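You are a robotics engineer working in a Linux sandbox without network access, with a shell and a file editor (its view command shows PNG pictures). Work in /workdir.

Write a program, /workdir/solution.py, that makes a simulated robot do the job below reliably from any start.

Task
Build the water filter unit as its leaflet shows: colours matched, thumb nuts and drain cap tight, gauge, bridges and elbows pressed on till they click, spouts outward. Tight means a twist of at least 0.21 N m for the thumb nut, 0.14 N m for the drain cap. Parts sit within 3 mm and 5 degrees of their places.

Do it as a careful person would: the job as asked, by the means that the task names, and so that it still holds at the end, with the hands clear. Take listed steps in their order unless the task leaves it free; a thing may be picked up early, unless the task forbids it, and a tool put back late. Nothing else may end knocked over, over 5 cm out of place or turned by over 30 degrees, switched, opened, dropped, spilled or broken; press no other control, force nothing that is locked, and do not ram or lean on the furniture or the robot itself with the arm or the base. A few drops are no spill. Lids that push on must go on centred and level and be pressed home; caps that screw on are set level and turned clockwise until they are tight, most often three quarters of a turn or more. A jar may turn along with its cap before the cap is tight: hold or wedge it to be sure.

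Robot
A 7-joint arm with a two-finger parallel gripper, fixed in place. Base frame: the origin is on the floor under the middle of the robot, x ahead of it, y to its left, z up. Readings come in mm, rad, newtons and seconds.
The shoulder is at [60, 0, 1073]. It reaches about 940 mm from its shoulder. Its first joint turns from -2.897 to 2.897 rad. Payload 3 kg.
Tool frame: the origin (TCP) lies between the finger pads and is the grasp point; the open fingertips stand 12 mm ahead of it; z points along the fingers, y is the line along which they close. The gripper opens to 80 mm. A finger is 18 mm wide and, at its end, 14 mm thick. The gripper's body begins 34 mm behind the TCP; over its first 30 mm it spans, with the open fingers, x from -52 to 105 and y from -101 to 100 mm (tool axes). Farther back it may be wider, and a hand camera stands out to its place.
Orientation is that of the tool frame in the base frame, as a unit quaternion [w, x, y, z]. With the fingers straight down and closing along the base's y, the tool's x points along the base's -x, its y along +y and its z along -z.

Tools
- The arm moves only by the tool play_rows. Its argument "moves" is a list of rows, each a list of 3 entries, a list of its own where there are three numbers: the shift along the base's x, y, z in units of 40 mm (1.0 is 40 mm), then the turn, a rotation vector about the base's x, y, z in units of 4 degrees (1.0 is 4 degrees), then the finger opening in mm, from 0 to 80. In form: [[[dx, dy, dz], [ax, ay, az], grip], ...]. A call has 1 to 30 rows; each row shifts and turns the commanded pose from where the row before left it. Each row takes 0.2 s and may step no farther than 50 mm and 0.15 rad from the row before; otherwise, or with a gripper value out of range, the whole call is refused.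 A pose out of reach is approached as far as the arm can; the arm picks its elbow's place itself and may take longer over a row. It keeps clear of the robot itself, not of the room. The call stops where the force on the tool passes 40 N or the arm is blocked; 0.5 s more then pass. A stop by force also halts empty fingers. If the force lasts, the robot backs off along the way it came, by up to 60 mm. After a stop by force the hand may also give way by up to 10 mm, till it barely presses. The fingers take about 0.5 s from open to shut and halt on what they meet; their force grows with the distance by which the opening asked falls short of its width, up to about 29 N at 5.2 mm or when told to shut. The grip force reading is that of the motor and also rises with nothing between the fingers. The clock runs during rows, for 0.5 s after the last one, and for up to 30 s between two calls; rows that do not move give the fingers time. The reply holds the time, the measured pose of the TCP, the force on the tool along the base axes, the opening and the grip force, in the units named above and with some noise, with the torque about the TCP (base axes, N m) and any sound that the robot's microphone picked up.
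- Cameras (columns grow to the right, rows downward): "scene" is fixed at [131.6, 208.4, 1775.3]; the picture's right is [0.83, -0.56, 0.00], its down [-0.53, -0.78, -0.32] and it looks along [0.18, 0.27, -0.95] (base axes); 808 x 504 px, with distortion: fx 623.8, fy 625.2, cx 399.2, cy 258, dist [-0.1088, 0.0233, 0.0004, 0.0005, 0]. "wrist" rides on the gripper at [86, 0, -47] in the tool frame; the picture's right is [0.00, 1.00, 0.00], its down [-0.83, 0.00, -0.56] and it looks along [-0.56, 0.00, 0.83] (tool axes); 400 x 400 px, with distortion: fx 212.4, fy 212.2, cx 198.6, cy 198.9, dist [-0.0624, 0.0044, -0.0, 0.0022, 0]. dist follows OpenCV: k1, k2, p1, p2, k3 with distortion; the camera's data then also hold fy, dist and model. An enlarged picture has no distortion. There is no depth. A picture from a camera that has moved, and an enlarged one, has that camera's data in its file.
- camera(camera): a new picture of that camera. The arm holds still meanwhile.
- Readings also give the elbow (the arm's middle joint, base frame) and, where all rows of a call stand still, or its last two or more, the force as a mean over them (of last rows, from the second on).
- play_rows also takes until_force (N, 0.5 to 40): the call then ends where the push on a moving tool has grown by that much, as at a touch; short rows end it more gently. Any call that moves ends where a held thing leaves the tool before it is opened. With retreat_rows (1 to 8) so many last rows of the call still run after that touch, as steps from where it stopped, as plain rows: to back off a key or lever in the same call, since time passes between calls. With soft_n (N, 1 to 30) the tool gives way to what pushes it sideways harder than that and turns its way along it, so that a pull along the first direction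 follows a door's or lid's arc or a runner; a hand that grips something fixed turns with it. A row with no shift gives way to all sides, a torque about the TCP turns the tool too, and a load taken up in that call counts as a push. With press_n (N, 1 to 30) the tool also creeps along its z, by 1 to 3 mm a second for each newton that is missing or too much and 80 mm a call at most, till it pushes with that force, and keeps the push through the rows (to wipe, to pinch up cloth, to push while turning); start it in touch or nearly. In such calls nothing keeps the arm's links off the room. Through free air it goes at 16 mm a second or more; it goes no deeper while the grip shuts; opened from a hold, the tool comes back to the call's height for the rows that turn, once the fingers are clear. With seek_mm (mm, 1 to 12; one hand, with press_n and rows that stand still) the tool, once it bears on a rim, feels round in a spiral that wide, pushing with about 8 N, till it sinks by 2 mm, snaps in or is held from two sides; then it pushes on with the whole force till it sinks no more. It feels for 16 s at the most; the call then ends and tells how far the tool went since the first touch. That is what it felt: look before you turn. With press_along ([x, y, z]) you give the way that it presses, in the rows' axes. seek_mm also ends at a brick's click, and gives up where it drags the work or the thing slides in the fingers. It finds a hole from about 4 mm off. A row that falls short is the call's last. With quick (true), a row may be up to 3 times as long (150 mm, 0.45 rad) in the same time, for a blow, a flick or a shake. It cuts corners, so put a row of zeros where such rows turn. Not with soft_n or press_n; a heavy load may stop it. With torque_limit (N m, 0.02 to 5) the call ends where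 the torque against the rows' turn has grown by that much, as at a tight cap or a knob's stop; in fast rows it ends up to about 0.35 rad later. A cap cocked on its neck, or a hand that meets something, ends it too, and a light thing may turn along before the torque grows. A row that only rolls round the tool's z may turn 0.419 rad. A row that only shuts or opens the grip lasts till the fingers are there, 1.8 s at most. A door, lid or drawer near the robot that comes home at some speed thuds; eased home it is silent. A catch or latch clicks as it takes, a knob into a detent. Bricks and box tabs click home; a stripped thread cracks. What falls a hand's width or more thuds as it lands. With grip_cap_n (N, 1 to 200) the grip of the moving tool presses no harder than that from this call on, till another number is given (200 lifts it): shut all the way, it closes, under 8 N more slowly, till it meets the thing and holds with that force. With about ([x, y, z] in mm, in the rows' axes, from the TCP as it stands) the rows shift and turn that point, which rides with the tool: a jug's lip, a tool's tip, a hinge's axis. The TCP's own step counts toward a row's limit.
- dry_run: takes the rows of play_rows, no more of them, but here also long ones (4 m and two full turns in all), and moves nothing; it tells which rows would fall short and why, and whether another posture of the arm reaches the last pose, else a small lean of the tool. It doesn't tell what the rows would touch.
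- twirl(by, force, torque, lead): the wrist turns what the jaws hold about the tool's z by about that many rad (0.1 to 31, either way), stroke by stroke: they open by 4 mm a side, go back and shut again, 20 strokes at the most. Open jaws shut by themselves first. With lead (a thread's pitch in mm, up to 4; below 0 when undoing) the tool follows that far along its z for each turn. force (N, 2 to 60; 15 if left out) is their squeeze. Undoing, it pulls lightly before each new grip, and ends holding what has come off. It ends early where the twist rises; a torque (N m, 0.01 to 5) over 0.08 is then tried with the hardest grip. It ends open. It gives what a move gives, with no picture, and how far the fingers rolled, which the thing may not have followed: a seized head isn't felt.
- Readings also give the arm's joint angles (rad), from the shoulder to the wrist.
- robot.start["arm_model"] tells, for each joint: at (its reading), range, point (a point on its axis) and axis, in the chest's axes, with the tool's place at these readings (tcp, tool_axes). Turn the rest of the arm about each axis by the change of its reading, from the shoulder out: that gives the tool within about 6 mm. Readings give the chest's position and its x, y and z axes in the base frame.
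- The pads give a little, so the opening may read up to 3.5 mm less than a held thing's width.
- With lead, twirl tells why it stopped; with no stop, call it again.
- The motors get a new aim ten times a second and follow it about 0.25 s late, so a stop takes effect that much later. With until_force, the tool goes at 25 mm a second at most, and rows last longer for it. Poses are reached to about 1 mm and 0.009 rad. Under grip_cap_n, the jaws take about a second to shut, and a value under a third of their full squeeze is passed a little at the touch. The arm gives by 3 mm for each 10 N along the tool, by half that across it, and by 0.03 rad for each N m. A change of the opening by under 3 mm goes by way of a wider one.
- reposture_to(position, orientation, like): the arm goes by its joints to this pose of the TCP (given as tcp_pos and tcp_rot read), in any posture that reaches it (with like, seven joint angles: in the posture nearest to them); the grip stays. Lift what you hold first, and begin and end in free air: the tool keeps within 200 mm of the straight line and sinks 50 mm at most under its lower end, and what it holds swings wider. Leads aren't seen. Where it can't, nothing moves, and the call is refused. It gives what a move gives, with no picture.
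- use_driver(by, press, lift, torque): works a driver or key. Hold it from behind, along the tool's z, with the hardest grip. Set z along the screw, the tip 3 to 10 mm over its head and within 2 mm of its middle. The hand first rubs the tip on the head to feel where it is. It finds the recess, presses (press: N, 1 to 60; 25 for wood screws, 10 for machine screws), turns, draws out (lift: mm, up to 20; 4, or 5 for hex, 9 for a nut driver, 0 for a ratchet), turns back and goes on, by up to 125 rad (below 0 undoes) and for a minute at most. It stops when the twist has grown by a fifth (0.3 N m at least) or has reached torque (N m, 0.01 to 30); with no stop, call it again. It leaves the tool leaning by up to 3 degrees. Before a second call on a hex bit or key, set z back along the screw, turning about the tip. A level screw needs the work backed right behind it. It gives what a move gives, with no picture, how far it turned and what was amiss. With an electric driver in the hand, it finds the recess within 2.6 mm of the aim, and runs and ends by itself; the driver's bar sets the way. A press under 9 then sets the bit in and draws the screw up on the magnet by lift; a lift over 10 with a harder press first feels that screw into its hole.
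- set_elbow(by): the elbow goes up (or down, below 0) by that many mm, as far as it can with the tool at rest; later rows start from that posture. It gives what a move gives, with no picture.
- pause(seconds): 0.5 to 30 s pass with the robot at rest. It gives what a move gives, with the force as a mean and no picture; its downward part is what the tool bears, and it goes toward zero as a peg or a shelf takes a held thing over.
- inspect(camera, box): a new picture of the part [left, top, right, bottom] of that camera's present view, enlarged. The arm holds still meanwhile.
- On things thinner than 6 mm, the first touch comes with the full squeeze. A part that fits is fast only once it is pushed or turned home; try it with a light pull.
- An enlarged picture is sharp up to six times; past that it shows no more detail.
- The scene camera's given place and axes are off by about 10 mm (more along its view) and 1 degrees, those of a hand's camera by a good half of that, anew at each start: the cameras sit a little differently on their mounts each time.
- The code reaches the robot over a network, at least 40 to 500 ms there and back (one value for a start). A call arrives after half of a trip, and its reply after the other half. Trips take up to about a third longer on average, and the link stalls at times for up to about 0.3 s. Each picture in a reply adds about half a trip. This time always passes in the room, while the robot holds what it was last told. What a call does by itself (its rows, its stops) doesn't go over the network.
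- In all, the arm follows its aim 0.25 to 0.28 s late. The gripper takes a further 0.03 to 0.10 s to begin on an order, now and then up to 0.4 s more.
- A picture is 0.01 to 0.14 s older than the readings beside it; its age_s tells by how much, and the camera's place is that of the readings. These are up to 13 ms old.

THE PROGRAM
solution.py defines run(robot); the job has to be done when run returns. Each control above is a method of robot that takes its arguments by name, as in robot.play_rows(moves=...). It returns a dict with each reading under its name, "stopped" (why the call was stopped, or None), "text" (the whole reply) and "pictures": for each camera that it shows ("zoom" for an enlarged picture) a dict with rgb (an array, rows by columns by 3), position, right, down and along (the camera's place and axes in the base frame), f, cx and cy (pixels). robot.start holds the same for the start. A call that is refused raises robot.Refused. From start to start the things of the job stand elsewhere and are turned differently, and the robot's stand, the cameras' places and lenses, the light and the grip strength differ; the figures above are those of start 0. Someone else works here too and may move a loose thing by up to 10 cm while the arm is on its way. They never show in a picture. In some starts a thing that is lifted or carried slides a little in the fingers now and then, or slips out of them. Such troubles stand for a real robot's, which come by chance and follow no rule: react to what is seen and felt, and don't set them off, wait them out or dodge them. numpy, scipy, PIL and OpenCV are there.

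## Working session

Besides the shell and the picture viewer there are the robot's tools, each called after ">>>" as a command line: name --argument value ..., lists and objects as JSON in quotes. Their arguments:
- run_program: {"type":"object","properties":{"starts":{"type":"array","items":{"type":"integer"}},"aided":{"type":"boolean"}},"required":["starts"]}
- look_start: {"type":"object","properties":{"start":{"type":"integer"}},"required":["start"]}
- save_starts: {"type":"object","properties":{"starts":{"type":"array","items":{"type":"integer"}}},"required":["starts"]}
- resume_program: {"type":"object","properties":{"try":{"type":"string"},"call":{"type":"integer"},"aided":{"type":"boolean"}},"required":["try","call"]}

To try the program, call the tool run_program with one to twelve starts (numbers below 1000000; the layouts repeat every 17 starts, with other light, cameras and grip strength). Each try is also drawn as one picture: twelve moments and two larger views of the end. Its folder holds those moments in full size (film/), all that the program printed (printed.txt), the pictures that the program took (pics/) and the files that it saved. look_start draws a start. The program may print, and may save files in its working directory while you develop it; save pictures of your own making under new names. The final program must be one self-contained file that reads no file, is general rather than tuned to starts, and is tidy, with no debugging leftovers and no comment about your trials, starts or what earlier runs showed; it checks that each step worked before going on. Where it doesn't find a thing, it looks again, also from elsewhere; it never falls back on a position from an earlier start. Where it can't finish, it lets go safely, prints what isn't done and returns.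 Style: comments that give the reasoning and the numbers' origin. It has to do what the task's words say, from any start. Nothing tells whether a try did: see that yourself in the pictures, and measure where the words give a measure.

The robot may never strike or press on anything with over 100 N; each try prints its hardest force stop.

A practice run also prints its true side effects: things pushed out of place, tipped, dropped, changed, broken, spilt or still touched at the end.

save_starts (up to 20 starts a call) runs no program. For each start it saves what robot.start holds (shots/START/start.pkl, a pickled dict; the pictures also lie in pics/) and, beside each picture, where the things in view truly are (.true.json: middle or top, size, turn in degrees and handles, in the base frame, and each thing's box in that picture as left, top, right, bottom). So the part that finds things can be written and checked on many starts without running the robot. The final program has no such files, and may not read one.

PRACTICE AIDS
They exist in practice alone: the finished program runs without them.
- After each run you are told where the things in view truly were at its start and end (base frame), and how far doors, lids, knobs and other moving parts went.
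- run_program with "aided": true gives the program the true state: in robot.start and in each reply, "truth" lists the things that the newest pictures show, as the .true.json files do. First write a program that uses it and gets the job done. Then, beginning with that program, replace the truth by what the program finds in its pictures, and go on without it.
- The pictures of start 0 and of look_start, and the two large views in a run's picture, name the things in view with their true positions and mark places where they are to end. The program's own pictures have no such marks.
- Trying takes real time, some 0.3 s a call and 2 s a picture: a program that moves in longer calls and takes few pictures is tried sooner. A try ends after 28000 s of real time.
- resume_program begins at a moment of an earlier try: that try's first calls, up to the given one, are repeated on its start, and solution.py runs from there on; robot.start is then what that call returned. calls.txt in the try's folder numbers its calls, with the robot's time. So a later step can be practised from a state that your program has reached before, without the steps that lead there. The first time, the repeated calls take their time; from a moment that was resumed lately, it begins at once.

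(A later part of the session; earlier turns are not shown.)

```bash
cd /workdir && cat src/00_head.py src/10_vision.py src/20_arm.py
```

```text
"""Builds the water filter unit in the leaflet's order."""
import itertools
import re
from dataclasses import dataclass, replace
from functools import cached_property, lru_cache

import cv2
import numpy as np
from scipy import ndimage
from scipy.optimize import least_squares
from scipy.spatial import ConvexHull
from scipy.spatial.transform import Rotation

# Lengths are in mm, angles in rad and forces in N, unless a name says otherwise.
UP = np.array([0.0, 0.0, 1.0])
DEG = np.pi / 180


# ---------------------------------------------------------------- poses

def unit(v):
    return np.asarray(v, float) / np.linalg.norm(v)


def wrap(angle, period=2 * np.pi):
    return (angle + period / 2) % period - period / 2


def heading(v):
    return np.arctan2(v[1], v[0])


def turn(rotvec):
    return Rotation.from_rotvec(rotvec).as_matrix()


def rotvec(matrix):
    return Rotation.from_matrix(matrix).as_rotvec()


class Pose:
    """A rigid placement: pose(points) maps points, pose @ other chains placements."""

    def __init__(self, p=(0, 0, 0), R=None):
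        self.p = np.array(p, float)
        self.R = np.eye(3) if R is None else np.array(R, float)

    @staticmethod
    def flat(x, y, z, yaw=0.0):
        return Pose((x, y, z), turn(yaw * UP))

    @staticmethod
    def about(point, spin):
        """The motion that turns things by this rotation vector about the point."""
        return Pose(point - turn(spin) @ point, turn(spin))

    def __call__(self, points):
        return np.asarray(points, float) @ self.R.T + self.p

    def __matmul__(self, other):
        return Pose(self(other.p), self.R @ other.R)

    def inv(self):
        return Pose(-self.p @ self.R, self.R.T)

    def shifted(self, by):
        return Pose(self.p + by, self.R)

    def raised(self, by):
        return self.shifted(by * UP)

    def nudged(self, six):
        """Shifted and turned along and about its own axes."""
        return self @ Pose(six[:3], turn(six[3:6]))

    @property
    def yaw(self):
        return heading(self.R[:, 0])

    @property
    def tilt(self):
        return np.arccos(np.clip(self.R[2, 2], -1, 1))


# ---------------------------------------------------------------- pictures

class View:
    """A picture and the camera that took it; fix corrects the camera's given place."""

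    def __init__(self, picture, fix=None):
        self.rgb = np.ascontiguousarray(picture["rgb"])
        axes = np.array([picture[k] for k in ("right", "down", "along")], float).T
        u, _, vt = np.linalg.svd(axes)
        self.given = Pose(picture["position"], u @ vt)
        self.pose = self.given if fix is None else self.given.nudged(fix)
        self.f = np.array([picture["f"], picture.get("fy", picture["f"])], float)
        # The camera's data count from the first pixel's corner, arrays from its middle.
        self.c = np.array([picture["cx"], picture["cy"]]) - 0.5
        self.dist = np.array(picture.get("dist", np.zeros(5)), float)
        self.size = np.array(self.rgb.shape[1::-1])
        self.smooth = cv2.GaussianBlur(self.rgb.astype(np.float32), (0, 0), 0.8)
        self.gain = np.ones(3, np.float32)
        self.hiders, self.tool, self.maps = [], None, {}

    def balance(self, gain=None):
        """Sets the colour balance, if none is given from the pale grey of bench and paper."""
        pixels = self.smooth[::4, ::4].reshape(-1, 3)
        value = pixels.max(1)
        pale = pixels[(np.ptp(pixels, axis=1) < 0.25 * value) & (value > 0.75 * np.median(value))]
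        pale = np.median(pale if len(pale) > 50 else pixels, axis=0) + 1
        self.gain = pale.mean() / pale if gain is None else gain
        self.grey, self.maps = pale.mean(), {}

    def paint(self, colour):
        """How much each pixel looks like this paint."""
        if colour not in self.maps:
            # The light is uneven, so black and white are told from what lies within 10 degrees.
            small = cv2.medianBlur(self.rgb.max(2)[::4, ::4], 2 * int(min(self.f[0] / 24, 50)) + 1)
            around = cv2.resize(small, self.rgb.shape[1::-1]).astype(np.float32) + 1
            self.maps[colour] = likeness(self.smooth * self.gain, colour, around)
        return self.maps[colour]

    def distort(self, xy):
        k1, k2, p1, p2, k3 = self.dist
        x, y = xy[..., 0], xy[..., 1]
        # The lens polynomial holds only inside the picture, so it is frozen beyond.
        r2 = np.minimum(x * x + y * y, 2.5)
        k = 1 + r2 * (k1 + r2 * (k2 + r2 * k3))
        return np.stack([x * k + 2 * p1 * x * y + p2 * (r2 + 2 * x * x),
                         y * k + p1 * (r2 + 2 * y * y) + 2 * p2 * x * y], -1)

    def project(self, points, pose=None):
        pose = pose or self.pose
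        q = (np.asarray(points, float) - pose.p) @ pose.R
        xy = q[..., :2] / np.maximum(q[..., 2:], 1.0)
        return (self.distort(xy) if self.dist.any() else xy) * self.f + self.c

    def rays(self, uv):
        want = (np.asarray(uv, float) - self.c) / self.f
        xy = want.copy()
        for _ in range(8 if self.dist.any() else 0):
            xy += want - self.distort(xy)
        return np.concatenate([xy, np.ones_like(xy[..., :1])], -1) @ self.pose.R.T

    def on_level(self, uv, z):
        """Where the rays of these pixels meet the level z."""
        d = self.rays(uv)
        return self.pose.p + d * (z - self.pose.p[2]) / np.minimum(d[..., 2:], -1e-3)

    def inside(self, uv, margin=0):
        return np.all((uv >= margin) & (uv <= self.size - 1 - margin), axis=-1)

    def px_per_mm(self, point):
        return self.f[0] / max((point - self.pose.p) @ self.pose.R[:, 2], 20.0)

    def near(self, points, solids, margin):
        """Those of the solids that show within about margin mm of the points."""
        uv, margin = self.project(points), margin * self.px_per_mm(points.mean(0))
        low, high = uv.min(0) - margin, uv.max(0) + margin
        return [solid for solid in solids for uv in [self.project(solid.points)]
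                if np.all((uv.max(0) > low) & (uv.min(0) < high))]

    def cover(self, solids):
        """The mask of the pixels that these solids fill."""
        mask = np.zeros(self.rgb.shape[:2], np.uint8)
        for solid in solids:
            self.fill(mask, solid, 1)
        return mask

    def fill(self, mask, solid, value):
        corners = cv2.convexHull(self.project(solid.points).clip(-3e3, 3e3).astype(np.float32))
        cv2.fillConvexPoly(mask, np.round(corners * 16).astype(np.int32), value, shift=4)

    def sample(self, uv):
        """White-balanced colours at the pixels uv (rows by columns by 2)."""
        uv = np.asarray(uv, np.float32)
        return self.gain * cv2.remap(self.smooth, uv[..., 0], uv[..., 1], cv2.INTER_LINEAR,
                                     borderMode=cv2.BORDER_REPLICATE)


def ramp(x, zero, one):
    return np.clip((x - zero) / (one - zero), 0, 1)


# Middle and half width of each paint's hue (degrees), and the least saturation.
HUES = {"red": (4, 14, 0.33), "orange": (26, 13, 0.45), "brass": (40, 14, 0.45),
        "yellow": (46, 13, 0.45), "green": (100, 30, 0.35), "teal": (180, 22, 0.4),
        "blue": (220, 20, 0.45)}
PAINTS = {"black", "white", *HUES}


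def likeness(rgb, colour, around=128.0):
    """From 0 to 1, how much pixels look like a paint, given the brightness around them."""
    hsv = cv2.cvtColor(np.asarray(rgb, np.float32) / 255, cv2.COLOR_RGB2HSV)
    hue, sat, value = hsv[..., 0], hsv[..., 1], hsv[..., 2] * 255
    if colour == "black":
        return ramp(value / around, 0.66, 0.48) * ramp(sat, 0.5, 0.35)
    if colour == "white":
        return ramp(value / around, 1.06, 1.2) * ramp(sat, 0.25, 0.15)
    middle, half, least = HUES[colour]
    return (ramp(np.abs(wrap(hue - middle, 360)), half + 4, half - 2)
            * ramp(sat, least - 0.12, least + 0.08) * ramp(value, 12, 28))


# ---------------------------------------------------------------- shapes

class Solid:
    """A convex piece of a thing, given by its corners. Nothing is expected of edges at colour None."""

    def __init__(self, points, colour):
        self.points = np.asarray(points, float)
        self.colour, self.only_hides = colour, colour is None
        self.faces = np.unique(ConvexHull(self.points).equations.round(6), axis=0)

    def placed(self, pose, hide=False):
        other = object.__new__(Solid)
        other.points, other.colour, other.only_hides = pose(self.points), self.colour, hide or self.only_hides
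        normals = self.faces[:, :3] @ pose.R.T
        other.faces = np.column_stack([normals, self.faces[:, 3] - normals @ pose.p])
        return other

    def depth(self, eye, rays):
        """How far each ray runs till it enters this solid; inf where it misses."""
        slope = rays @ self.faces[:, :3].T
        with np.errstate(divide="ignore", invalid="ignore"):
            t = -(self.faces[:, :3] @ eye + self.faces[:, 3]) / slope
        enter = np.where(slope < 0, t, 0).max(axis=1)
        leave = np.where(slope > 0, t, np.inf).min(axis=1)
        return np.where(enter < leave, enter, np.inf)


def lathe(profile, colour, at=(0, 0, 0), along_x=False):
    """A turned solid from (height, radius) pairs, upright or lying along x."""
    a = np.arange(40) * 2 * np.pi / 40
    points = np.vstack([np.column_stack([r * np.cos(a), r * np.sin(a), np.full(40, h)])
                        for h, r in profile])
    return Solid((points[:, [2, 0, 1]] if along_x else points) + at, colour)


def block(xs, ys, zs, colour):
    return Solid(list(itertools.product(xs, ys, zs)), colour)


def placed(solids, pose, hide=False):
    return [s.placed(pose, hide) for s in solids]


def front_solid(view, solids, uv):
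    """The index of the solid seen at each pixel; len(solids) where there is none."""
    rays = view.rays(uv)
    depths = [s.depth(view.pose.p, rays) for s in solids] + [np.full(len(uv), 1e9)]
    return np.argmin(depths, axis=0)


def outline(view, solids, paints, spacing=5.0):
    """Visible points on the borders of the painted areas.

    Gives the points in space, the normals in the picture (out of the paint) and the paints.
    """
    points, normals, owner = [], [], []
    for i, solid in enumerate(solids):
        if solid.only_hides:
            continue
        uv = view.project(solid.points)
        ring = cv2.convexHull(uv.astype(np.float32), returnPoints=False).ravel()
        ring = np.append(ring, ring[0])
        sides = np.diff(uv[ring], axis=0)
        lengths = np.linalg.norm(sides, axis=1) + 1e-9
        run = np.append(0, np.cumsum(lengths))
        at = np.linspace(0, run[-1], int(np.clip(run[-1] / spacing, 24, 220)), endpoint=False)
        at += at[1] / 2
        k = np.searchsorted(run, at) - 1
        share = ((at - run[k]) / lengths[k])[:, None]
        points.append(solid.points[ring[k]] * (1 - share) + solid.points[ring[k + 1]] * share)
        normal = sides[k][:, ::-1] * [1, -1] / lengths[k][:, None]
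        normals.append(normal * np.sign(np.sum(normal * (uv[ring[k]] - uv.mean(0)), 1))[:, None])
        owner.append(np.full(len(k), i))
    points, normals, owner = np.vstack(points), np.vstack(normals), np.concatenate(owner)
    uv = view.project(points)
    colours = np.array([s.colour or "hidden" for s in solids] + ["beyond"])
    inner, outer = (front_solid(view, solids, uv + px * normals) for px in (-0.7, 1.5))
    within, without = colours[inner], colours[outer]
    # Where two paints meet, the one named first tells the edge.
    ranks = np.array([len(paints) if s.only_hides else (*paints, s.colour).index(s.colour) for s in solids]
                     + [len(paints)])
    painted = ranks[inner] <= ranks[outer]
    keep = ((inner == owner) & (within != without) & (without != "hidden")
            & (np.minimum(ranks[inner], ranks[outer]) < len(paints)) & view.inside(uv, 4))
    normals = np.where(painted[:, None], normals, -normals)
    return points[keep], normals[keep], np.where(painted, within, without)[keep]


def find_edges(view, uv, normals, paints, reach):
    """Searches along each normal for the paint's end: the offsets (px) and which were found."""
    side = 3
    steps = np.arange(-reach - side, reach + side + 1)
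    where = uv[:, None] + normals[:, None] * steps[:, None]
    rgb = view.sample(where)
    k = np.arange(side, len(steps) - side)
    total = np.cumsum(np.pad(rgb, ((0, 0), (1, 0), (0, 0))), axis=1) / side
    inner, outer = total[:, k] - total[:, k - side], total[:, k + side + 1] - total[:, k + 1]
    # Grey parts have no colour to go by, only a step in it.
    step = np.linalg.norm(inner - outer, axis=2) / (np.linalg.norm(inner + outer, axis=2) + 30)
    drop = step / (step + 0.06)
    for paint in set(paints) & PAINTS:
        a, b = inner[paints == paint], outer[paints == paint]
        if paint in HUES:
            drop[paints == paint] = likeness(a, paint) - likeness(b, paint)
        else:
            drop[paints == paint] *= ((a.max(2) > b.max(2)) == (paint == "white")) * (np.ptp(a, axis=2) < 50)
    drop *= view.inside(where[:, k], 2)
    best = np.argmax(drop * (1 - 0.4 * np.abs(steps[k]) / (reach + 1)), axis=1)
    rows = np.arange(len(uv))
    # The steepest change of colour nearby is the edge itself, whatever the thresholds.
    slope = np.linalg.norm(ndimage.gaussian_filter1d(rgb, 0.8, axis=1, order=1), axis=2)
    near = k[best][:, None] + np.arange(-2, 3)
    peak = near[rows, np.argmax(slope[rows[:, None], near], axis=1)]
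    a, b, c = slope[rows, peak - 1], slope[rows, peak], slope[rows, peak + 1]
    fine = np.clip(0.5 * (c - a) / np.maximum(2 * b - a - c, 1e-6), -0.7, 0.7)
    return steps[peak] + fine, drop[rows, best] > 0.4


def fit(views, solids, paints, pose_of, start, prior, reaches=(5, 2.5, 1.2, 0.8), hiders=(),
        camera_of=None):
    """Moves a thing until its outline lies on the pictures' edges.

    pose_of(x) places the thing, prior holds the spread of each number in x about start,
    and reaches are the search widths in mm. With camera_of(view, x) the cameras move too.
    Gives x and the share of the outline that lies on an edge; that tends to a half where
    little of the outline is in sight.
    """
    start, prior = np.array(start, float), np.array(prior, float)
    x, share, loose = start.copy(), 0.0, np.flatnonzero(prior)
    corners = np.vstack([s.points for s in placed(solids, pose_of(x))])
    screens = [view.near(corners, list(hiders) + view.hiders, 20) for view in views]
    for reach in reaches:
        pose, marks, total = pose_of(x), [], 0
        scene = placed(solids, pose)
        for view, screen in zip(views, screens):
            if camera_of:
                view.pose = camera_of(view, x)
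            points, normals, colours = outline(view, scene + screen, paints)
            if len(points) < 6:
                continue
            scale = view.px_per_mm(points.mean(0))
            uv = view.project(points)
            offsets, found = find_edges(view, uv, normals, colours, int(max(reach * scale, 3)))
            total += len(points)
            marks.append((view, pose.inv()(points[found]), normals[found],
                          (uv + normals * offsets[:, None])[found], max(1.0, 0.25 * scale)))
        if sum(len(m[1]) for m in marks) < 10:
            return x, 10 / (total + 20)

        def misses(x):
            """Distances from outline to edge, in units of a pixel or 0.25 mm, the larger."""
            pose = pose_of(x)
            return np.concatenate([
                np.sum((view.project(pose(points), camera_of and camera_of(view, x)) - edge)
                       * normals, axis=1) / grain for view, points, normals, edge, grain in marks])

        for width in (4 * reach + 1, 2 * reach + 1, reach + 0.5):
            miss = misses(x)
            slopes = np.column_stack([(misses(x + d) - miss) / d.sum()
                                      for d in np.diag(np.minimum(prior, 1) * 1e-3)[loose]])
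            # Cauchy weights drop stray edges; neighbouring points are far from independent.
            weight = 0.3 / (1 + (miss / width) ** 2) ** 2
            stiffness = np.diag(1 / np.square(prior[loose]))
            x[loose] -= np.linalg.solve(slopes.T * weight @ slopes + stiffness,
                                        slopes.T @ (weight * miss) + stiffness @ (x - start)[loose])
        share = (np.sum(np.abs(misses(x)) < 2) + 10) / (total + 20)
    if camera_of:
        for view in views:
            view.pose = camera_of(view, x)
    return x, share


# ---------------------------------------------------------------- the arm's build

class Chain:
    """The arm's kinematics, from the model that the robot gives."""

    def __init__(self, start):
        model = start["arm_model"]
        chest = Pose(start["chest position"], np.array(start["chest axes"]).T)
        self.zero = np.array(model["at"])
        self.low, self.high = np.array(model["range"]).T
        self.middle = (self.low + self.high) / 2
        self.points = chest(model["point"])
        self.axes = np.array([unit(a) for a in model["axis"]]) @ chest.R.T
        self.tool = chest @ Pose(model["tcp"], turn(rotvec(np.array(model["tool_axes"]).T)))
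        # Each joint's twist, as a 4 by 4 matrix.
        self.twists = np.zeros((7, 4, 4))
        self.twists[:, :3, :3] = np.cross(np.eye(3), self.axes[:, None])
        self.twists[:, :3, 3] = np.cross(self.points, self.axes)
        self.shoulder, self.centre = self.points[0], self.tool.inv()(self.points[5])

    def forward(self, q):
        """For joint angles (n by 7): the joints' points and axes, the tool's place and axes."""
        angles = (q - self.zero).T[..., None, None]
        K = self.twists[:, None]
        links = np.eye(4) + np.sin(angles) * K + (1 - np.cos(angles)) * (K @ K)
        links = np.array(list(itertools.accumulate(links, np.matmul)))
        R, t = links[..., :3, :3], links[..., :3, 3]
        points, axes = ((R @ v[:, None, :, None])[..., 0].swapaxes(0, 1) for v in (self.points, self.axes))
        return points + t.swapaxes(0, 1), axes, R[-1] @ self.tool.p + t[-1], R[-1] @ self.tool.R

    def within_reach(self, p, R):
        """The wrist's centre lies on a circle round the tool's z; can the arm stretch to it?"""
        shoulder = np.einsum("ni,nij->nj", self.shoulder - p, R)
        upper, fore = np.linalg.norm(np.diff(self.points[[0, 3, 5]], axis=0), axis=1)
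        across = np.hypot(*shoulder.T[:2]) - np.hypot(*self.centre[:2])
        return np.hypot(across, shoulder[:, 2] - self.centre[2]) < upper + fore

    def seeds(self, p, R, swivel):
        """Postures with the elbow up and, for a swivel of 0, over the arm's own plane."""
        q = np.tile([0, 0.5, swivel, 1.6, 0, 0.8, 0], (len(p), 1))
        bearing = np.arctan2(*(p - self.shoulder).T[1::-1])
        q[:, 0] = bearing - 0.4 * swivel
        q[:, 6] = self.middle[6] + wrap(bearing - np.arctan2(-R[:, 0, 1], R[:, 1, 1]) - self.middle[6])
        return q

    def solve(self, p, R, seeds, drift=False):
        """Joint angles for each place and axes of the tool, and whether they reach it.

        The third joint stays at its seed, which sets the elbow's swivel, unless it is to drift
        as it does when the arm plays rows: then all joints move as little as they can.
        """
        q = np.array(np.broadcast_to(seeds, (len(p), 7)), float)
        # The arm is straight at 0.47 rad of the elbow; the wrist keeps a reserve for drift.
        low, high = self.low + [.1, .1, 0, .45, .1, .1, .15], self.high - [.1, .1, 0, .05, .1, .1, .15]
        for _ in range(16):
            points, axes, tcp, tool = self.forward(q)
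            spin = R @ tool.transpose(0, 2, 1)
            miss = np.hstack([(p - tcp) / 200, (spin - spin.transpose(0, 2, 1))[:, [2, 0, 1], [1, 2, 0]] / 2])
            if np.abs(miss).max() < 1e-3:
                break
            slopes = np.concatenate([np.cross(axes, tcp[:, None] - points) / 200, axes], 2)
            slopes[:, 2] *= drift
            normal = slopes.transpose(0, 2, 1) @ slopes + 1e-3 * np.eye(6)
            step = (slopes @ np.linalg.solve(normal, miss[..., None]))[..., 0]
            step *= 0.4 / np.maximum(np.abs(step).max(1, keepdims=True), 0.4)
            q = np.clip(q + step, low, high)
        return q, (np.abs(miss).max(1) < 3e-3) & (np.trace(spin, axis1=1, axis2=2) > 2)

    def rolls(self, q):
        """The last joint's usable range; as the hand rises, it takes over up to half of the fifth one's turn."""
        return (self.low[6] + 0.25 - 0.5 * np.minimum(q[..., 4], 0),
                self.high[6] - 0.25 - 0.5 * np.maximum(q[..., 4], 0))

    def forearm(self, q):
        """Balls that cover the wrist and the forearm in each posture."""
        points, axes, tcp, R = self.forward(q)
        wrist = np.stack([axes[:, 4], axes[:, 5], np.cross(axes[:, 4], axes[:, 5])], 2)
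        # The wrist's housing runs on from its centre to the tool's axis.
        housing = np.append((points[:, 5] + tcp + R[..., 2] * self.centre[2]) / 2, np.full((len(q), 1), 48), 1)
        return np.concatenate([in_frames(FOREARM_BALLS, points[:, 5], wrist), housing[:, None]], 1)


def grid(*values):
    return np.array(list(itertools.product(*map(np.atleast_1d, values))), float)


def stacked(poses):
    return np.array([pose.p for pose in poses]), np.array([pose.R for pose in poses])


def in_frames(balls, origins, axes):
    centres = balls[:, :3] @ axes.transpose(0, 2, 1) + origins[:, None]
    return np.concatenate([centres, np.broadcast_to(balls[:, 3:], (*centres.shape[:2], 1))], 2)


# The robot's shape as balls (x, y, z, radius): the gripper's given sizes, the rest as the cameras show it.
FINGERTIP = 12.3
FINGER_BALLS = np.vstack([grid([-5, 5], [4, 10], [8.3, 1, -5], 4)]
                         + [grid([-5, 5], 9 + 0.64 * back, -back, 5) for back in (5, 12, 19, 26, 33)])
HAND_BALLS = np.vstack([
    grid([-21, -7, 7, 21], np.linspace(-92, 92, 15), -44, 10.5),  # the palm
    grid(0, np.linspace(-72, 72, 5), [-68, -98], 32),             # the body
    grid(-41, [-11, 11], [-51, -68, -85], 13),                    # the box at its back
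    grid([79, 94], [-10, 10], [-51, -66], 13), [(52, 0, -80, 22)],  # the camera on its stalk
    grid(-48, [-48, 48], -115, 22), grid(0, 0, [-140, -190, -245], 47)])  # the last link
# From the wrist's centre: along the forearm, along the wrist's axis, across both.
FOREARM_BALLS = np.vstack([
    [(25 * np.cos(a), -30, 25 * np.sin(a), 25) for a in np.arange(8) * np.pi / 4],  # the wrist's free end
    [(0, -8, 0, 49), (0, 20, 0, 49), (0, 50, 0, 52), (0, 80, 0, 52), (-50, 78, 0, 50), (-100, 72, 0, 48),
     (-150, 55, 0, 48), (-200, 20, 0, 58), (-250, 0, 0, 60), (-310, 0, 0, 62), (-384, 0, 0, 65)]])


def finger_balls(opening):
    finger = FINGER_BALLS + [0, opening / 2, 0, 0]
    return np.vstack([finger, finger * [1, -1, 1, 1]])


def finger_solids(opening):
    """What the gripper hides from its own camera, in the tool's frame."""
    solids = [block((-29, 29), (-102, 102), (-126, -36), None)]
    for side in (-1, 1):
        for half, corners in ((8, [(0, 12.3), (13.5, 12.3), (0, -8.5), (14, -8.5)]),
                              (10, [(7, -5), (15, -1), (20, -37), (38, -37)])):
            solids.append(Solid([(x, side * (opening / 2 + y), z)
                                 for x in (-half, half) for y, z in corners], None))
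    return solids


def hand_axes(yaw, lean=0.0):
    """The fingers point down and, with lean, toward yaw; the camera is on the far side of that."""
    return turn(yaw * UP) @ turn([0, -lean, 0]) @ np.diag([-1.0, 1, -1])


# ---------------------------------------------------------------- moving

class Setback(Exception):
    """A try went wrong in a way that a fresh look and another try may mend."""


class Arm:
    """Moves the tool and keeps the newest readings."""

    def __init__(self, robot):
        self.robot, self.state = robot, robot.start
        self.chain = Chain(robot.start)
        self.grip = float(np.clip(robot.start["width"], 0, 80))
        self.clicks, self.at_rest = 0, False

    @property
    def pose(self):
        w, x, y, z = self.state["tcp_rot"]
        return Pose(self.state["tcp_pos"], Rotation.from_quat([x, y, z, w]).as_matrix())

    @property
    def q(self):
        return np.array(self.state["joint angles"], float)

    @property
    def width(self):
        return self.state["width"]

    def call(self, name, **arguments):
        """Runs a control; tells whether it ran to its end."""
        try:
            self.state = getattr(self.robot, name)(**arguments)
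        except self.robot.Refused as refusal:
            raise Setback(f"a move was refused: {refusal}") from None
        heard = "".join(re.findall(r"heard:.*", self.state["text"]))
        self.clicks += bool(re.search("snap|click", heard))
        self.at_rest = name == "pause"
        return not self.state["stopped"]

    def rest(self):
        """The arm still creeps by some tenths of a mm when a move returns."""
        if not self.at_rest:
            self.call("pause", seconds=0.5)

    def play(self, steps, **how):
        """Plays (shift, turn) steps as rows, whose units are 40 mm and 4 degrees."""
        rows = [[(np.asarray(shift) / 40).tolist(), (np.asarray(spin) / (4 * DEG)).tolist(),
                 self.grip] for shift, spin in steps]
        return all(self.call("play_rows", moves=rows[i:i + 30], **how)
                   for i in range(0, len(rows), 30))

    def follow(self, poses, step=40.0, **how):
        """Goes through these poses on straight lines, in rows of at most step mm and 0.14 rad."""
        steps = []
        for a, b in zip([self.pose] + poses, poses):
            shift, spin = b.p - a.p, rotvec(b.R @ a.R.T)
            n = int(max(np.linalg.norm(shift) / step, np.linalg.norm(spin) / 0.14)) + 1
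            steps += [(shift / n, spin / n)] * n
        return self.play(steps, **how)

    def rise(self, by, step=30.0, **how):
        return self.follow([self.pose.raised(by)], step, **how)

    def stand(self, rows, **how):
        return self.play([(np.zeros(3), np.zeros(3))] * rows, **how)

    def fingers(self, opening):
        before, self.grip = self.grip, float(np.clip(opening, 0, 80))
        if self.grip != before:
            self.stand(1)

    def go(self, pose, q):
        """Goes to the pose on a straight line in the joints, into the posture nearest to q."""
        x, y, z, w = Rotation.from_matrix(pose.R).as_quat()
        return self.call("reposture_to", position=pose.p.tolist(), orientation=[w, x, y, z], like=q.tolist())

    def settle(self, goal, within, points=((0, 0, 0),)):
        """Brings these points of the tool's frame to within so many mm of where the goal has them.

        Rows end up to some mm off; moves by the joints end within a mm, differently each time.
        """
        aim = goal
        for _ in range(5):
            if not self.go(aim, self.q):
                return False
            if within < 1:
                self.rest()
            miss = np.linalg.norm((self.pose(points) - goal(points)) * [1, 1, 0.4], axis=1).max()
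            if miss < within or miss > 4 + within:
                break
            aim = Pose(aim.p + 0.4 * (goal.p - self.pose.p), turn(0.4 * rotvec(goal.R @ self.pose.R.T)) @ aim.R)
        return miss < 2 + within
```

```bash
cd /workdir && cat src/30_parts.py src/32_steps.py src/40_room.py src/50_sight.py
```

```text
# ---------------------------------------------------------------- the kit
# Sizes are as measured in close pictures. Each part's origin is the middle of its foot.

@dataclass(eq=False)
class Kind:
    name: str
    solids: list
    paints: tuple      # the colours by which it is found
    width: float = 0   # between the pads
    waist: tuple = ()  # from which height to which the pads can bear on it
    grips: tuple = ()  # the TCP's usual height over its foot, and a higher one for tight places
    period: float = 0  # the turn after which it looks the same; 0 for round things
    count: int = 1
    spans: tuple = ()  # other ways to take it: the hand's yaw, the x of the grip's middle and its width
    twist: float = 0   # the torque (N m) at which it counts as tight, if it is screwed on
    falls: tuple = (90, 180)  # the turns about its x (degrees) in which it can lie after a fall

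    @cached_property
    def corners(self):
        points = np.vstack([solid.points for solid in self.solids])
        return points[ConvexHull(points).vertices]

    @cached_property
    def rests(self):
        """The poses in which it can rest on the level 0, the upright one first."""
        poses = [Pose(R=turn([angle * DEG, 0, 0])) for angle in (0, *self.falls)]
        return [pose.raised(-pose(self.corners)[:, 2].min()) for pose in poses]

    def mark(self, rest):
        """The paint that shows best in that pose, and its middle; a fallen gauge hides its dial."""
        paint = "brass" if self is GAUGE and rest.tilt else self.paints[0]
        hulls = [ConvexHull(solid.points) for solid in self.solids if solid.colour == paint]
        return paint, rest(np.average([h.points.mean(0) for h in hulls], 0, [h.volume for h in hulls]))

    def turned(self, rest, point):
        """Things in that pose, at all yaws that can be told apart, with their mark at the point."""
        period = self.period or 2 * np.pi * (0 < rest.tilt < 3)
        return [Thing(self, Pose.flat(*point, yaw) @ rest.shifted(-self.mark(rest)[1]))
                for yaw in np.arange(0, period or 0.1, 30.1 * DEG)]


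def cartridge(colour):
    return Kind(f"{colour} cartridge", [
        lathe([(24.4, 22.2), (120.2, 22.2)], colour), lathe([(0, 22), (24.4, 22)], "plastic"),
        lathe([(120.2, 22), (126, 22), (130, 18)], "plastic"),
        lathe([(130, 7), (147, 7), (148.7, 5.5)], "plastic")], (colour, "plastic"),
        44, (0, 126), (117, 124), falls=(90,))


def pipe_leg(x, colour):
    return lathe([(0, 8.5), (28, 8.5), (30, 6.5)], colour, (x, 0, 0))


def elbow(colour):
    return Kind(f"{colour} elbow", [
        pipe_leg(0, colour), lathe([(0, 6), (17, 6)], colour, (0, 0, 21.5), True),
        lathe([(17, 4), (23, 4)], "plastic", (0, 0, 21.5), True)], (colour, "plastic"),
        17, (0, 28), (20, 27), 2 * np.pi, spans=((np.pi / 2, 7.2, 31.5),), falls=(90, -90, 180))


CAP = Kind("drain cap", [lathe([(0, 13.6), (15.5, 13.6), (18, 11.1)], "black")], ("black",),
           27, (0, 16), (15.5, 19), twist=0.14)
GAUGE = Kind("gauge", [lathe([(28, 16.5), (28.3, 16.5)], "white"), lathe([(15, 19), (26, 19), (28, 17.4)], "steel"),
                       lathe([(0, 12), (15, 12)], "brass")], ("white", "brass", "steel"), 38, (15, 26), (23, 30))
CARTRIDGES = {colour: cartridge(colour) for colour in ("orange", "black", "teal", "green")}
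RING = Kind("seal ring", [lathe([(0, 13), (0.5, 13.5), (7.3, 13.5), (7.8, 13)], "red"),
                          lathe([(7.8, 7.5), (7.9, 7.5)], None)], ("red",),
            27, (0, 7.5), (13.6,), count=4, falls=(90,))
HEAD = Kind("head", [block((-156, 156), (-21, 21), (0, 22), "white")]
            + [block(xs, (-21, 21), (22, 22.3), colour)
               for xs, colour in (((-124, -106), "red"), ((106, 124), "blue"))]
            + [lathe([(22, 4), (33, 4), (34, 3)], "steel", (x, 0, 0))
               for x in (-96, -72, -40, -16, 16, 40, 72, 96)],
            ("red", "blue", "white"), 42, (0, 22), (18, 27), 2 * np.pi,
            spans=((0, -25, 42), (0, 25, 42)), falls=())
NUT = Kind("thumb nut", [lathe([(5.5, 14.8), (15, 14.8)], "brass"), lathe([(0, 8), (5.5, 8)], "brass")],
           ("brass",), 30, (5.5, 15), (15, 20), count=2, twist=0.21)
BRIDGE = Kind("bridge", [pipe_leg(-16, "yellow"), pipe_leg(16, "yellow"),
                         lathe([(-16, 7), (16, 7)], "yellow", (0, 0, 22), True)], ("yellow",),
              14, (15, 28), (21, 27), np.pi, 3, ((np.pi / 2, 0, 49),))
ELBOWS = {colour: elbow(colour) for colour in ("red", "blue")}
KINDS = [HEAD, *CARTRIDGES.values(), GAUGE, CAP, BRIDGE, NUT, RING, *ELBOWS.values()]

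# The base's frame: x runs from IN to OUT, z is the height over the bench.
PLATE_TOP, SOCKET_TOP, SHOULDER, SPIGOT_TOP = 26.0, 42.0, 156.0, 174.7
HEAD_SEAT, HEAD_TOP, NIPPLE_TOP, STUD_TOP = 164.6, 186.6, 198.6, 203.0
ROW_Y, SOCKET_XS, POST_XS = 24.0, (-84, -28, 28, 84), (-142, 142)
LABEL_SPOTS = np.array([(-134, -34, 26.4), (134, -34, 26.4)])
LABELS = [block((x - 12, x + 12), (y - 12, y + 12), (z - 0.1, z), colour)
          for (x, y, z), colour in zip(LABEL_SPOTS, ("red", "blue"))]
PLATE = block((-160, 160), (-60, 60), (0, PLATE_TOP), "plate")
SOCKETS = [lathe([(26, 26.7), (SOCKET_TOP, 26.7)], "socket", (x, ROW_Y, 0)) for x in SOCKET_XS]
STUBS = [lathe([(26, 4), (38, 4)], "brass", (-58, -33, 0)), lathe([(26, 4.7), (35, 4.7), (36, 4)], "brass", (58, -33, 0))]
POSTS = [lathe(profile, "post", (x, ROW_Y, 0)) for x in POST_XS
         for profile in ([(26, 7), (HEAD_SEAT, 7)], [(HEAD_SEAT, 4), (STUD_TOP, 4)])]
BASE = Kind("base", [*LABELS, PLATE, *SOCKETS, *STUBS, *POSTS], ("red", "blue", "orange", "teal", "green", "brass"),
            period=2 * np.pi)


@dataclass(eq=False)
class Thing:
    kind: Kind
    pose: Pose

    @property
    def corners(self):
        return self.pose(self.kind.corners)

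    @property
    def middle(self):
        return self.pose((self.kind.corners.min(0) + self.kind.corners.max(0)) / 2)

    @property
    def bottom(self):
        return self.corners[:, 2].min()

    @property
    def top(self):
        return self.corners[:, 2].max()

    @property
    def stands(self):
        return self.pose.tilt < 3 * DEG

    @property
    def solids(self):
        return placed(self.kind.solids, self.pose)

    @property
    def hiders(self):
        return placed(self.kind.solids, self.pose, hide=True)
@dataclass(eq=False)
class Step:
    kind: Kind
    seat: Pose    # where the part's foot ends, in the base's frame
    mouth: float  # the height at which its foot meets the socket, spigot or stud
    host: Kind    # what carries that socket, spigot or stud

    @property
    def clicks(self):
        return self.kind in (GAUGE, BRIDGE, *ELBOWS.values())


def leaflet(colours):
    """The leaflet's steps 2 to 8; within each, the order is free."""
    def row(kind, x, seat, mouth, host, yaw=0.0):
        return Step(kind, Pose.flat(x, ROW_Y, seat, yaw), mouth, host)

    sockets = [(x, CARTRIDGES[colour]) for x, colour in zip(SOCKET_XS, colours)]
    return [[Step(CAP, Pose((58, -33, PLATE_TOP)), 36, BASE), Step(GAUGE, Pose((-58, -33, PLATE_TOP)), 38, BASE)],
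            [row(kind, x, PLATE_TOP, SOCKET_TOP, BASE) for x, kind in sockets],
            [row(RING, x, SHOULDER, SPIGOT_TOP, kind) for x, kind in sockets],
            [row(HEAD, 0, HEAD_SEAT, STUD_TOP, BASE)],
            [row(NUT, x, HEAD_TOP, STUD_TOP, HEAD) for x in POST_XS],
            [row(BRIDGE, x, HEAD_TOP, NIPPLE_TOP, HEAD) for x in (-56, 0, 56)],
            [row(ELBOWS["red"], -96, HEAD_TOP, NIPPLE_TOP, HEAD, np.pi),
             row(ELBOWS["blue"], 96, HEAD_TOP, NIPPLE_TOP, HEAD)]]
# ---------------------------------------------------------------- room to move
# Whatever stands on the bench counts as solid from the bench up, so a hand that is clear at
# its lowest point was clear all the way down.

# The least gaps, given how well each is placed, and those beyond which more room counts for nothing.
FINGER_GAPS, HAND_GAPS, ARM_GAPS = (1.5, 8.0), (5.0, 22.0), (6.0, 30.0)


def strain(gap, limits):
    """0 where there is all the room wanted, 1 where it is barely enough, inf below that."""
    need, want = limits
    return np.where(gap < need, np.inf, ramp(gap, want, need) ** 2)


@lru_cache(256)
def columns_of(kind, pose):
    """A thing as columns with rounded boxes for their plan: x, y, yaw, half sides, rounding, top."""
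    rows = []
    for solid in placed(kind.solids, pose):
        plan = solid.points[:, :2].astype(np.float32)
        (x, y), (a, b), angle = cv2.minAreaRect(plan)
        is_round = cv2.contourArea(cv2.convexHull(plan)) < 0.85 * a * b
        r = min(a, b) / 2 * is_round
        rows.append((x, y, angle * DEG, a / 2 - r, b / 2 - r, r, solid.points[:, 2].max()))
    return np.array(rows, np.float32)


def gaps(balls, columns, reach=40.0):
    """For each set of balls (sets by balls by 4), the least distance to a column, up to reach."""
    size = balls[..., 3:] + reach
    low, high = (balls[..., :3] - size).min((0, 1)), (balls[..., :3] + size).max((0, 1))
    span = np.hypot(columns[:, 3:4], columns[:, 4:5]) + columns[:, 5:6]
    near = np.all((columns[:, :2] + span > low[:2]) & (columns[:, :2] - span < high[:2]), 1)
    x, y, yaw, a, b, r, top = columns[near & (columns[:, 6] > low[2])].T
    balls = balls.astype(np.float32)
    dx, dy, dz = balls[..., :1] - x, balls[..., 1:2] - y, balls[..., 2:3] - top
    u = np.abs(dx * np.cos(yaw) + dy * np.sin(yaw)) - a
    v = np.abs(dy * np.cos(yaw) - dx * np.sin(yaw)) - b
    side = np.hypot(np.maximum(u, 0), np.maximum(v, 0)) + np.minimum(np.maximum(u, v), 0) - r
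    gap = np.hypot(np.maximum(side, 0), np.maximum(dz, 0)) + np.minimum(np.maximum(side, dz), 0)
    return np.min(gap - balls[..., 3:], axis=(1, 2), initial=reach)


class Relief:
    """The distance to the furniture, from a map of its heights in a frame on the bench."""

    EDGES, LEVELS = np.arange(-660, 661, 12.0), np.arange(0, 420, 4.0)

    def __init__(self, frame, tops):
        self.frame, self.tops = frame, tops
        self.spacing = np.array([12.0, 12.0, 4.0])
        self.field = ndimage.distance_transform_edt(tops[..., None] <= self.LEVELS, self.spacing).astype(np.float32)

    def gaps(self, balls):
        first = np.array([self.EDGES[:2].mean(), self.EDGES[:2].mean(), 0])
        where = (self.frame.inv()(balls[..., :3]) - first) / self.spacing
        distance = ndimage.map_coordinates(self.field, np.moveaxis(where, -1, 0), order=1, mode="nearest")
        return np.min(distance - balls[..., 3], axis=1)
# ---------------------------------------------------------------- seeing

class Eyes:
    """Takes pictures and corrects what the robot says of the hand camera's place."""

    def __init__(self, robot, arm):
        self.robot, self.arm = robot, arm
        self.lens = View(robot.start["pictures"]["wrist"])
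        self.mount = arm.pose.inv() @ self.lens.given
        self.offset, self.fix = np.zeros(3), np.zeros(6)
        self.gain = np.ones(3, np.float32)

    def develop(self, picture):
        view = View({**picture, "position": picture["position"] - self.offset}, self.fix)
        view.tool = self.arm.pose
        view.hiders = placed(finger_solids(self.arm.width), view.tool, hide=True)
        view.balance(self.gain)
        return view

    def wide(self):
        self.arm.rest()
        return self.develop(self.robot.camera(camera="wrist")["pictures"]["wrist"])

    def zoom(self, points, margin):
        """An enlarged picture of these points and margin mm about them; 68 px is the sharpest."""
        self.arm.rest()
        camera = (self.arm.pose @ self.mount).nudged(self.fix)
        points = np.atleast_2d(points)
        uv = self.lens.project(points, camera)
        depth = max(((points - camera.p) @ camera.R[:, 2]).min(), 30)
        size = self.lens.size.min()
        half = np.clip(np.ptp(uv, axis=0).max() / 2 + margin * self.lens.f[0] / depth, 34, size / 2)
        middle = np.clip((uv.min(0) + uv.max(0)) / 2, half, size - half)
        box = [int(a) for a in (*(middle - half), *(middle + half))]
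        return self.develop(self.robot.inspect(camera="wrist", box=box)["pictures"]["zoom"])

    def scene(self):
        view = View(self.robot.camera(camera="scene")["pictures"]["scene"])
        view.balance()
        return view

    def pose_for(self, point, axes, z):
        """The tool's pose with these axes and at the level z whose camera looks straight at the point."""
        along = axes @ self.mount.R[:, 2]
        place = point - axes @ self.mount.p
        return Pose(place + along * (z - place[2]) / along[2], axes)

    def calibrate(self, views, base):
        """Fits the camera's mount and the base's pose to many views of the two labels."""
        # The camera's given place and the TCP's reading differ by a steady mm or so.
        slopes = np.vstack([np.hstack([v.tool.R, np.eye(3)]) for v in views] + [0.1 * np.eye(6)[3:]])
        apart = np.concatenate([v.given.p - v.tool.p for v in views] + [np.zeros(3)])
        self.mount.p, self.offset = np.split(np.linalg.lstsq(slopes, apart, rcond=None)[0], 2)
        seen = []
        for view in views:
            view.given = view.given.shifted(-self.offset)
            for spot, label in zip(LABEL_SPOTS, LABELS):
                places, areas = blobs(view, label.colour, base(spot)[2])
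                miss = np.linalg.norm(places - base(spot), axis=1) + 1e3 * (abs(areas - 520) > 200)
                if miss.min(initial=1e3) < 30:
                    seen.append((view, spot, view.project(places[miss.argmin()])))
        if len(seen) < 6:
            raise Setback("the base's labels were seen too seldom")

        def pose_of(x):
            return base.nudged([*x[:3], 0, 0, x[3]])

        def camera_of(view, x):
            return view.given.nudged(x[4:])

        def misses(x):
            return np.concatenate([x / prior] + [
                (view.project(pose_of(x)(spot), camera_of(view, x)) - uv) / view.px_per_mm(base(spot))
                for view, spot, uv in seen])

        prior = np.array([20, 20, 20, 0.1, 6, 6, 6, 0.012, 0.012, 0.012])
        x = least_squares(misses, np.zeros(10), x_scale=prior, loss="soft_l1").x
        x, share = fit(views, BASE.solids, ("red", "blue"), pose_of, x, prior, (3, 1.5, 1, 1),
                       camera_of=camera_of)
        if share < 0.55:
            raise Setback("the views of the base's labels disagree")
        self.fix = x[4:]
        return pose_of(x)


def blobs(view, colour, z, free=1):
    """The middles and areas of this paint's patches, taken to lie at the level z."""
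    mask = (view.paint(colour) > 0.5).astype(np.uint8) & free
    _, _, stats, middles = cv2.connectedComponentsWithStats(mask)
    keep = stats[1:, cv2.CC_STAT_AREA] >= 4
    places = view.on_level(middles[1:][keep], z)
    scale = np.array([view.px_per_mm(p) for p in places])
    return places, stats[1:, cv2.CC_STAT_AREA][keep] / scale ** 2


def between_marks(red, blue, z):
    """The frame at the level z midway between a red mark and a blue one, with x toward the blue."""
    return Pose.flat(*(red + blue)[:2] / 2, z, heading(blue - red))


def labelled(red, blue, level):
    """The base's pose, given where its labels are."""
    return between_marks(red, blue, level) @ Pose(-LABEL_SPOTS.mean(0) * [1, 1, 0])


def find_base(views, level):
    """A red and a blue label the right way apart on a dark plate; None if there is no such pair."""
    reds, blues = ([p for view in views for p, area in zip(*blobs(view, label.colour, level + PLATE_TOP))
                    if 120 < area < 900] for label in LABELS)
    plate = grid(np.linspace(-110, 110, 12), [-45, -30, -15, 0], PLATE_TOP)
    best, most = None, 0.45
    for red, blue in itertools.product(reds, blues):
        misfit = abs(np.linalg.norm(blue - red) / np.ptp(LABEL_SPOTS[:, 0]) - 1)
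        if misfit > 0.08:
            continue
        pose, dark = labelled(red, blue, level), np.zeros(len(plate), bool)
        for view in views:
            uv = view.project(pose(plate))
            rgb = view.sample(uv[None])[0]
            dark |= view.inside(uv) & (rgb.max(1) < 0.8 * view.grey) & (np.ptp(rgb, axis=1) < 0.3 * rgb.max(1))
        if dark.mean() - 3 * misfit > most:
            best, most = pose, dark.mean() - 3 * misfit
    return best
```

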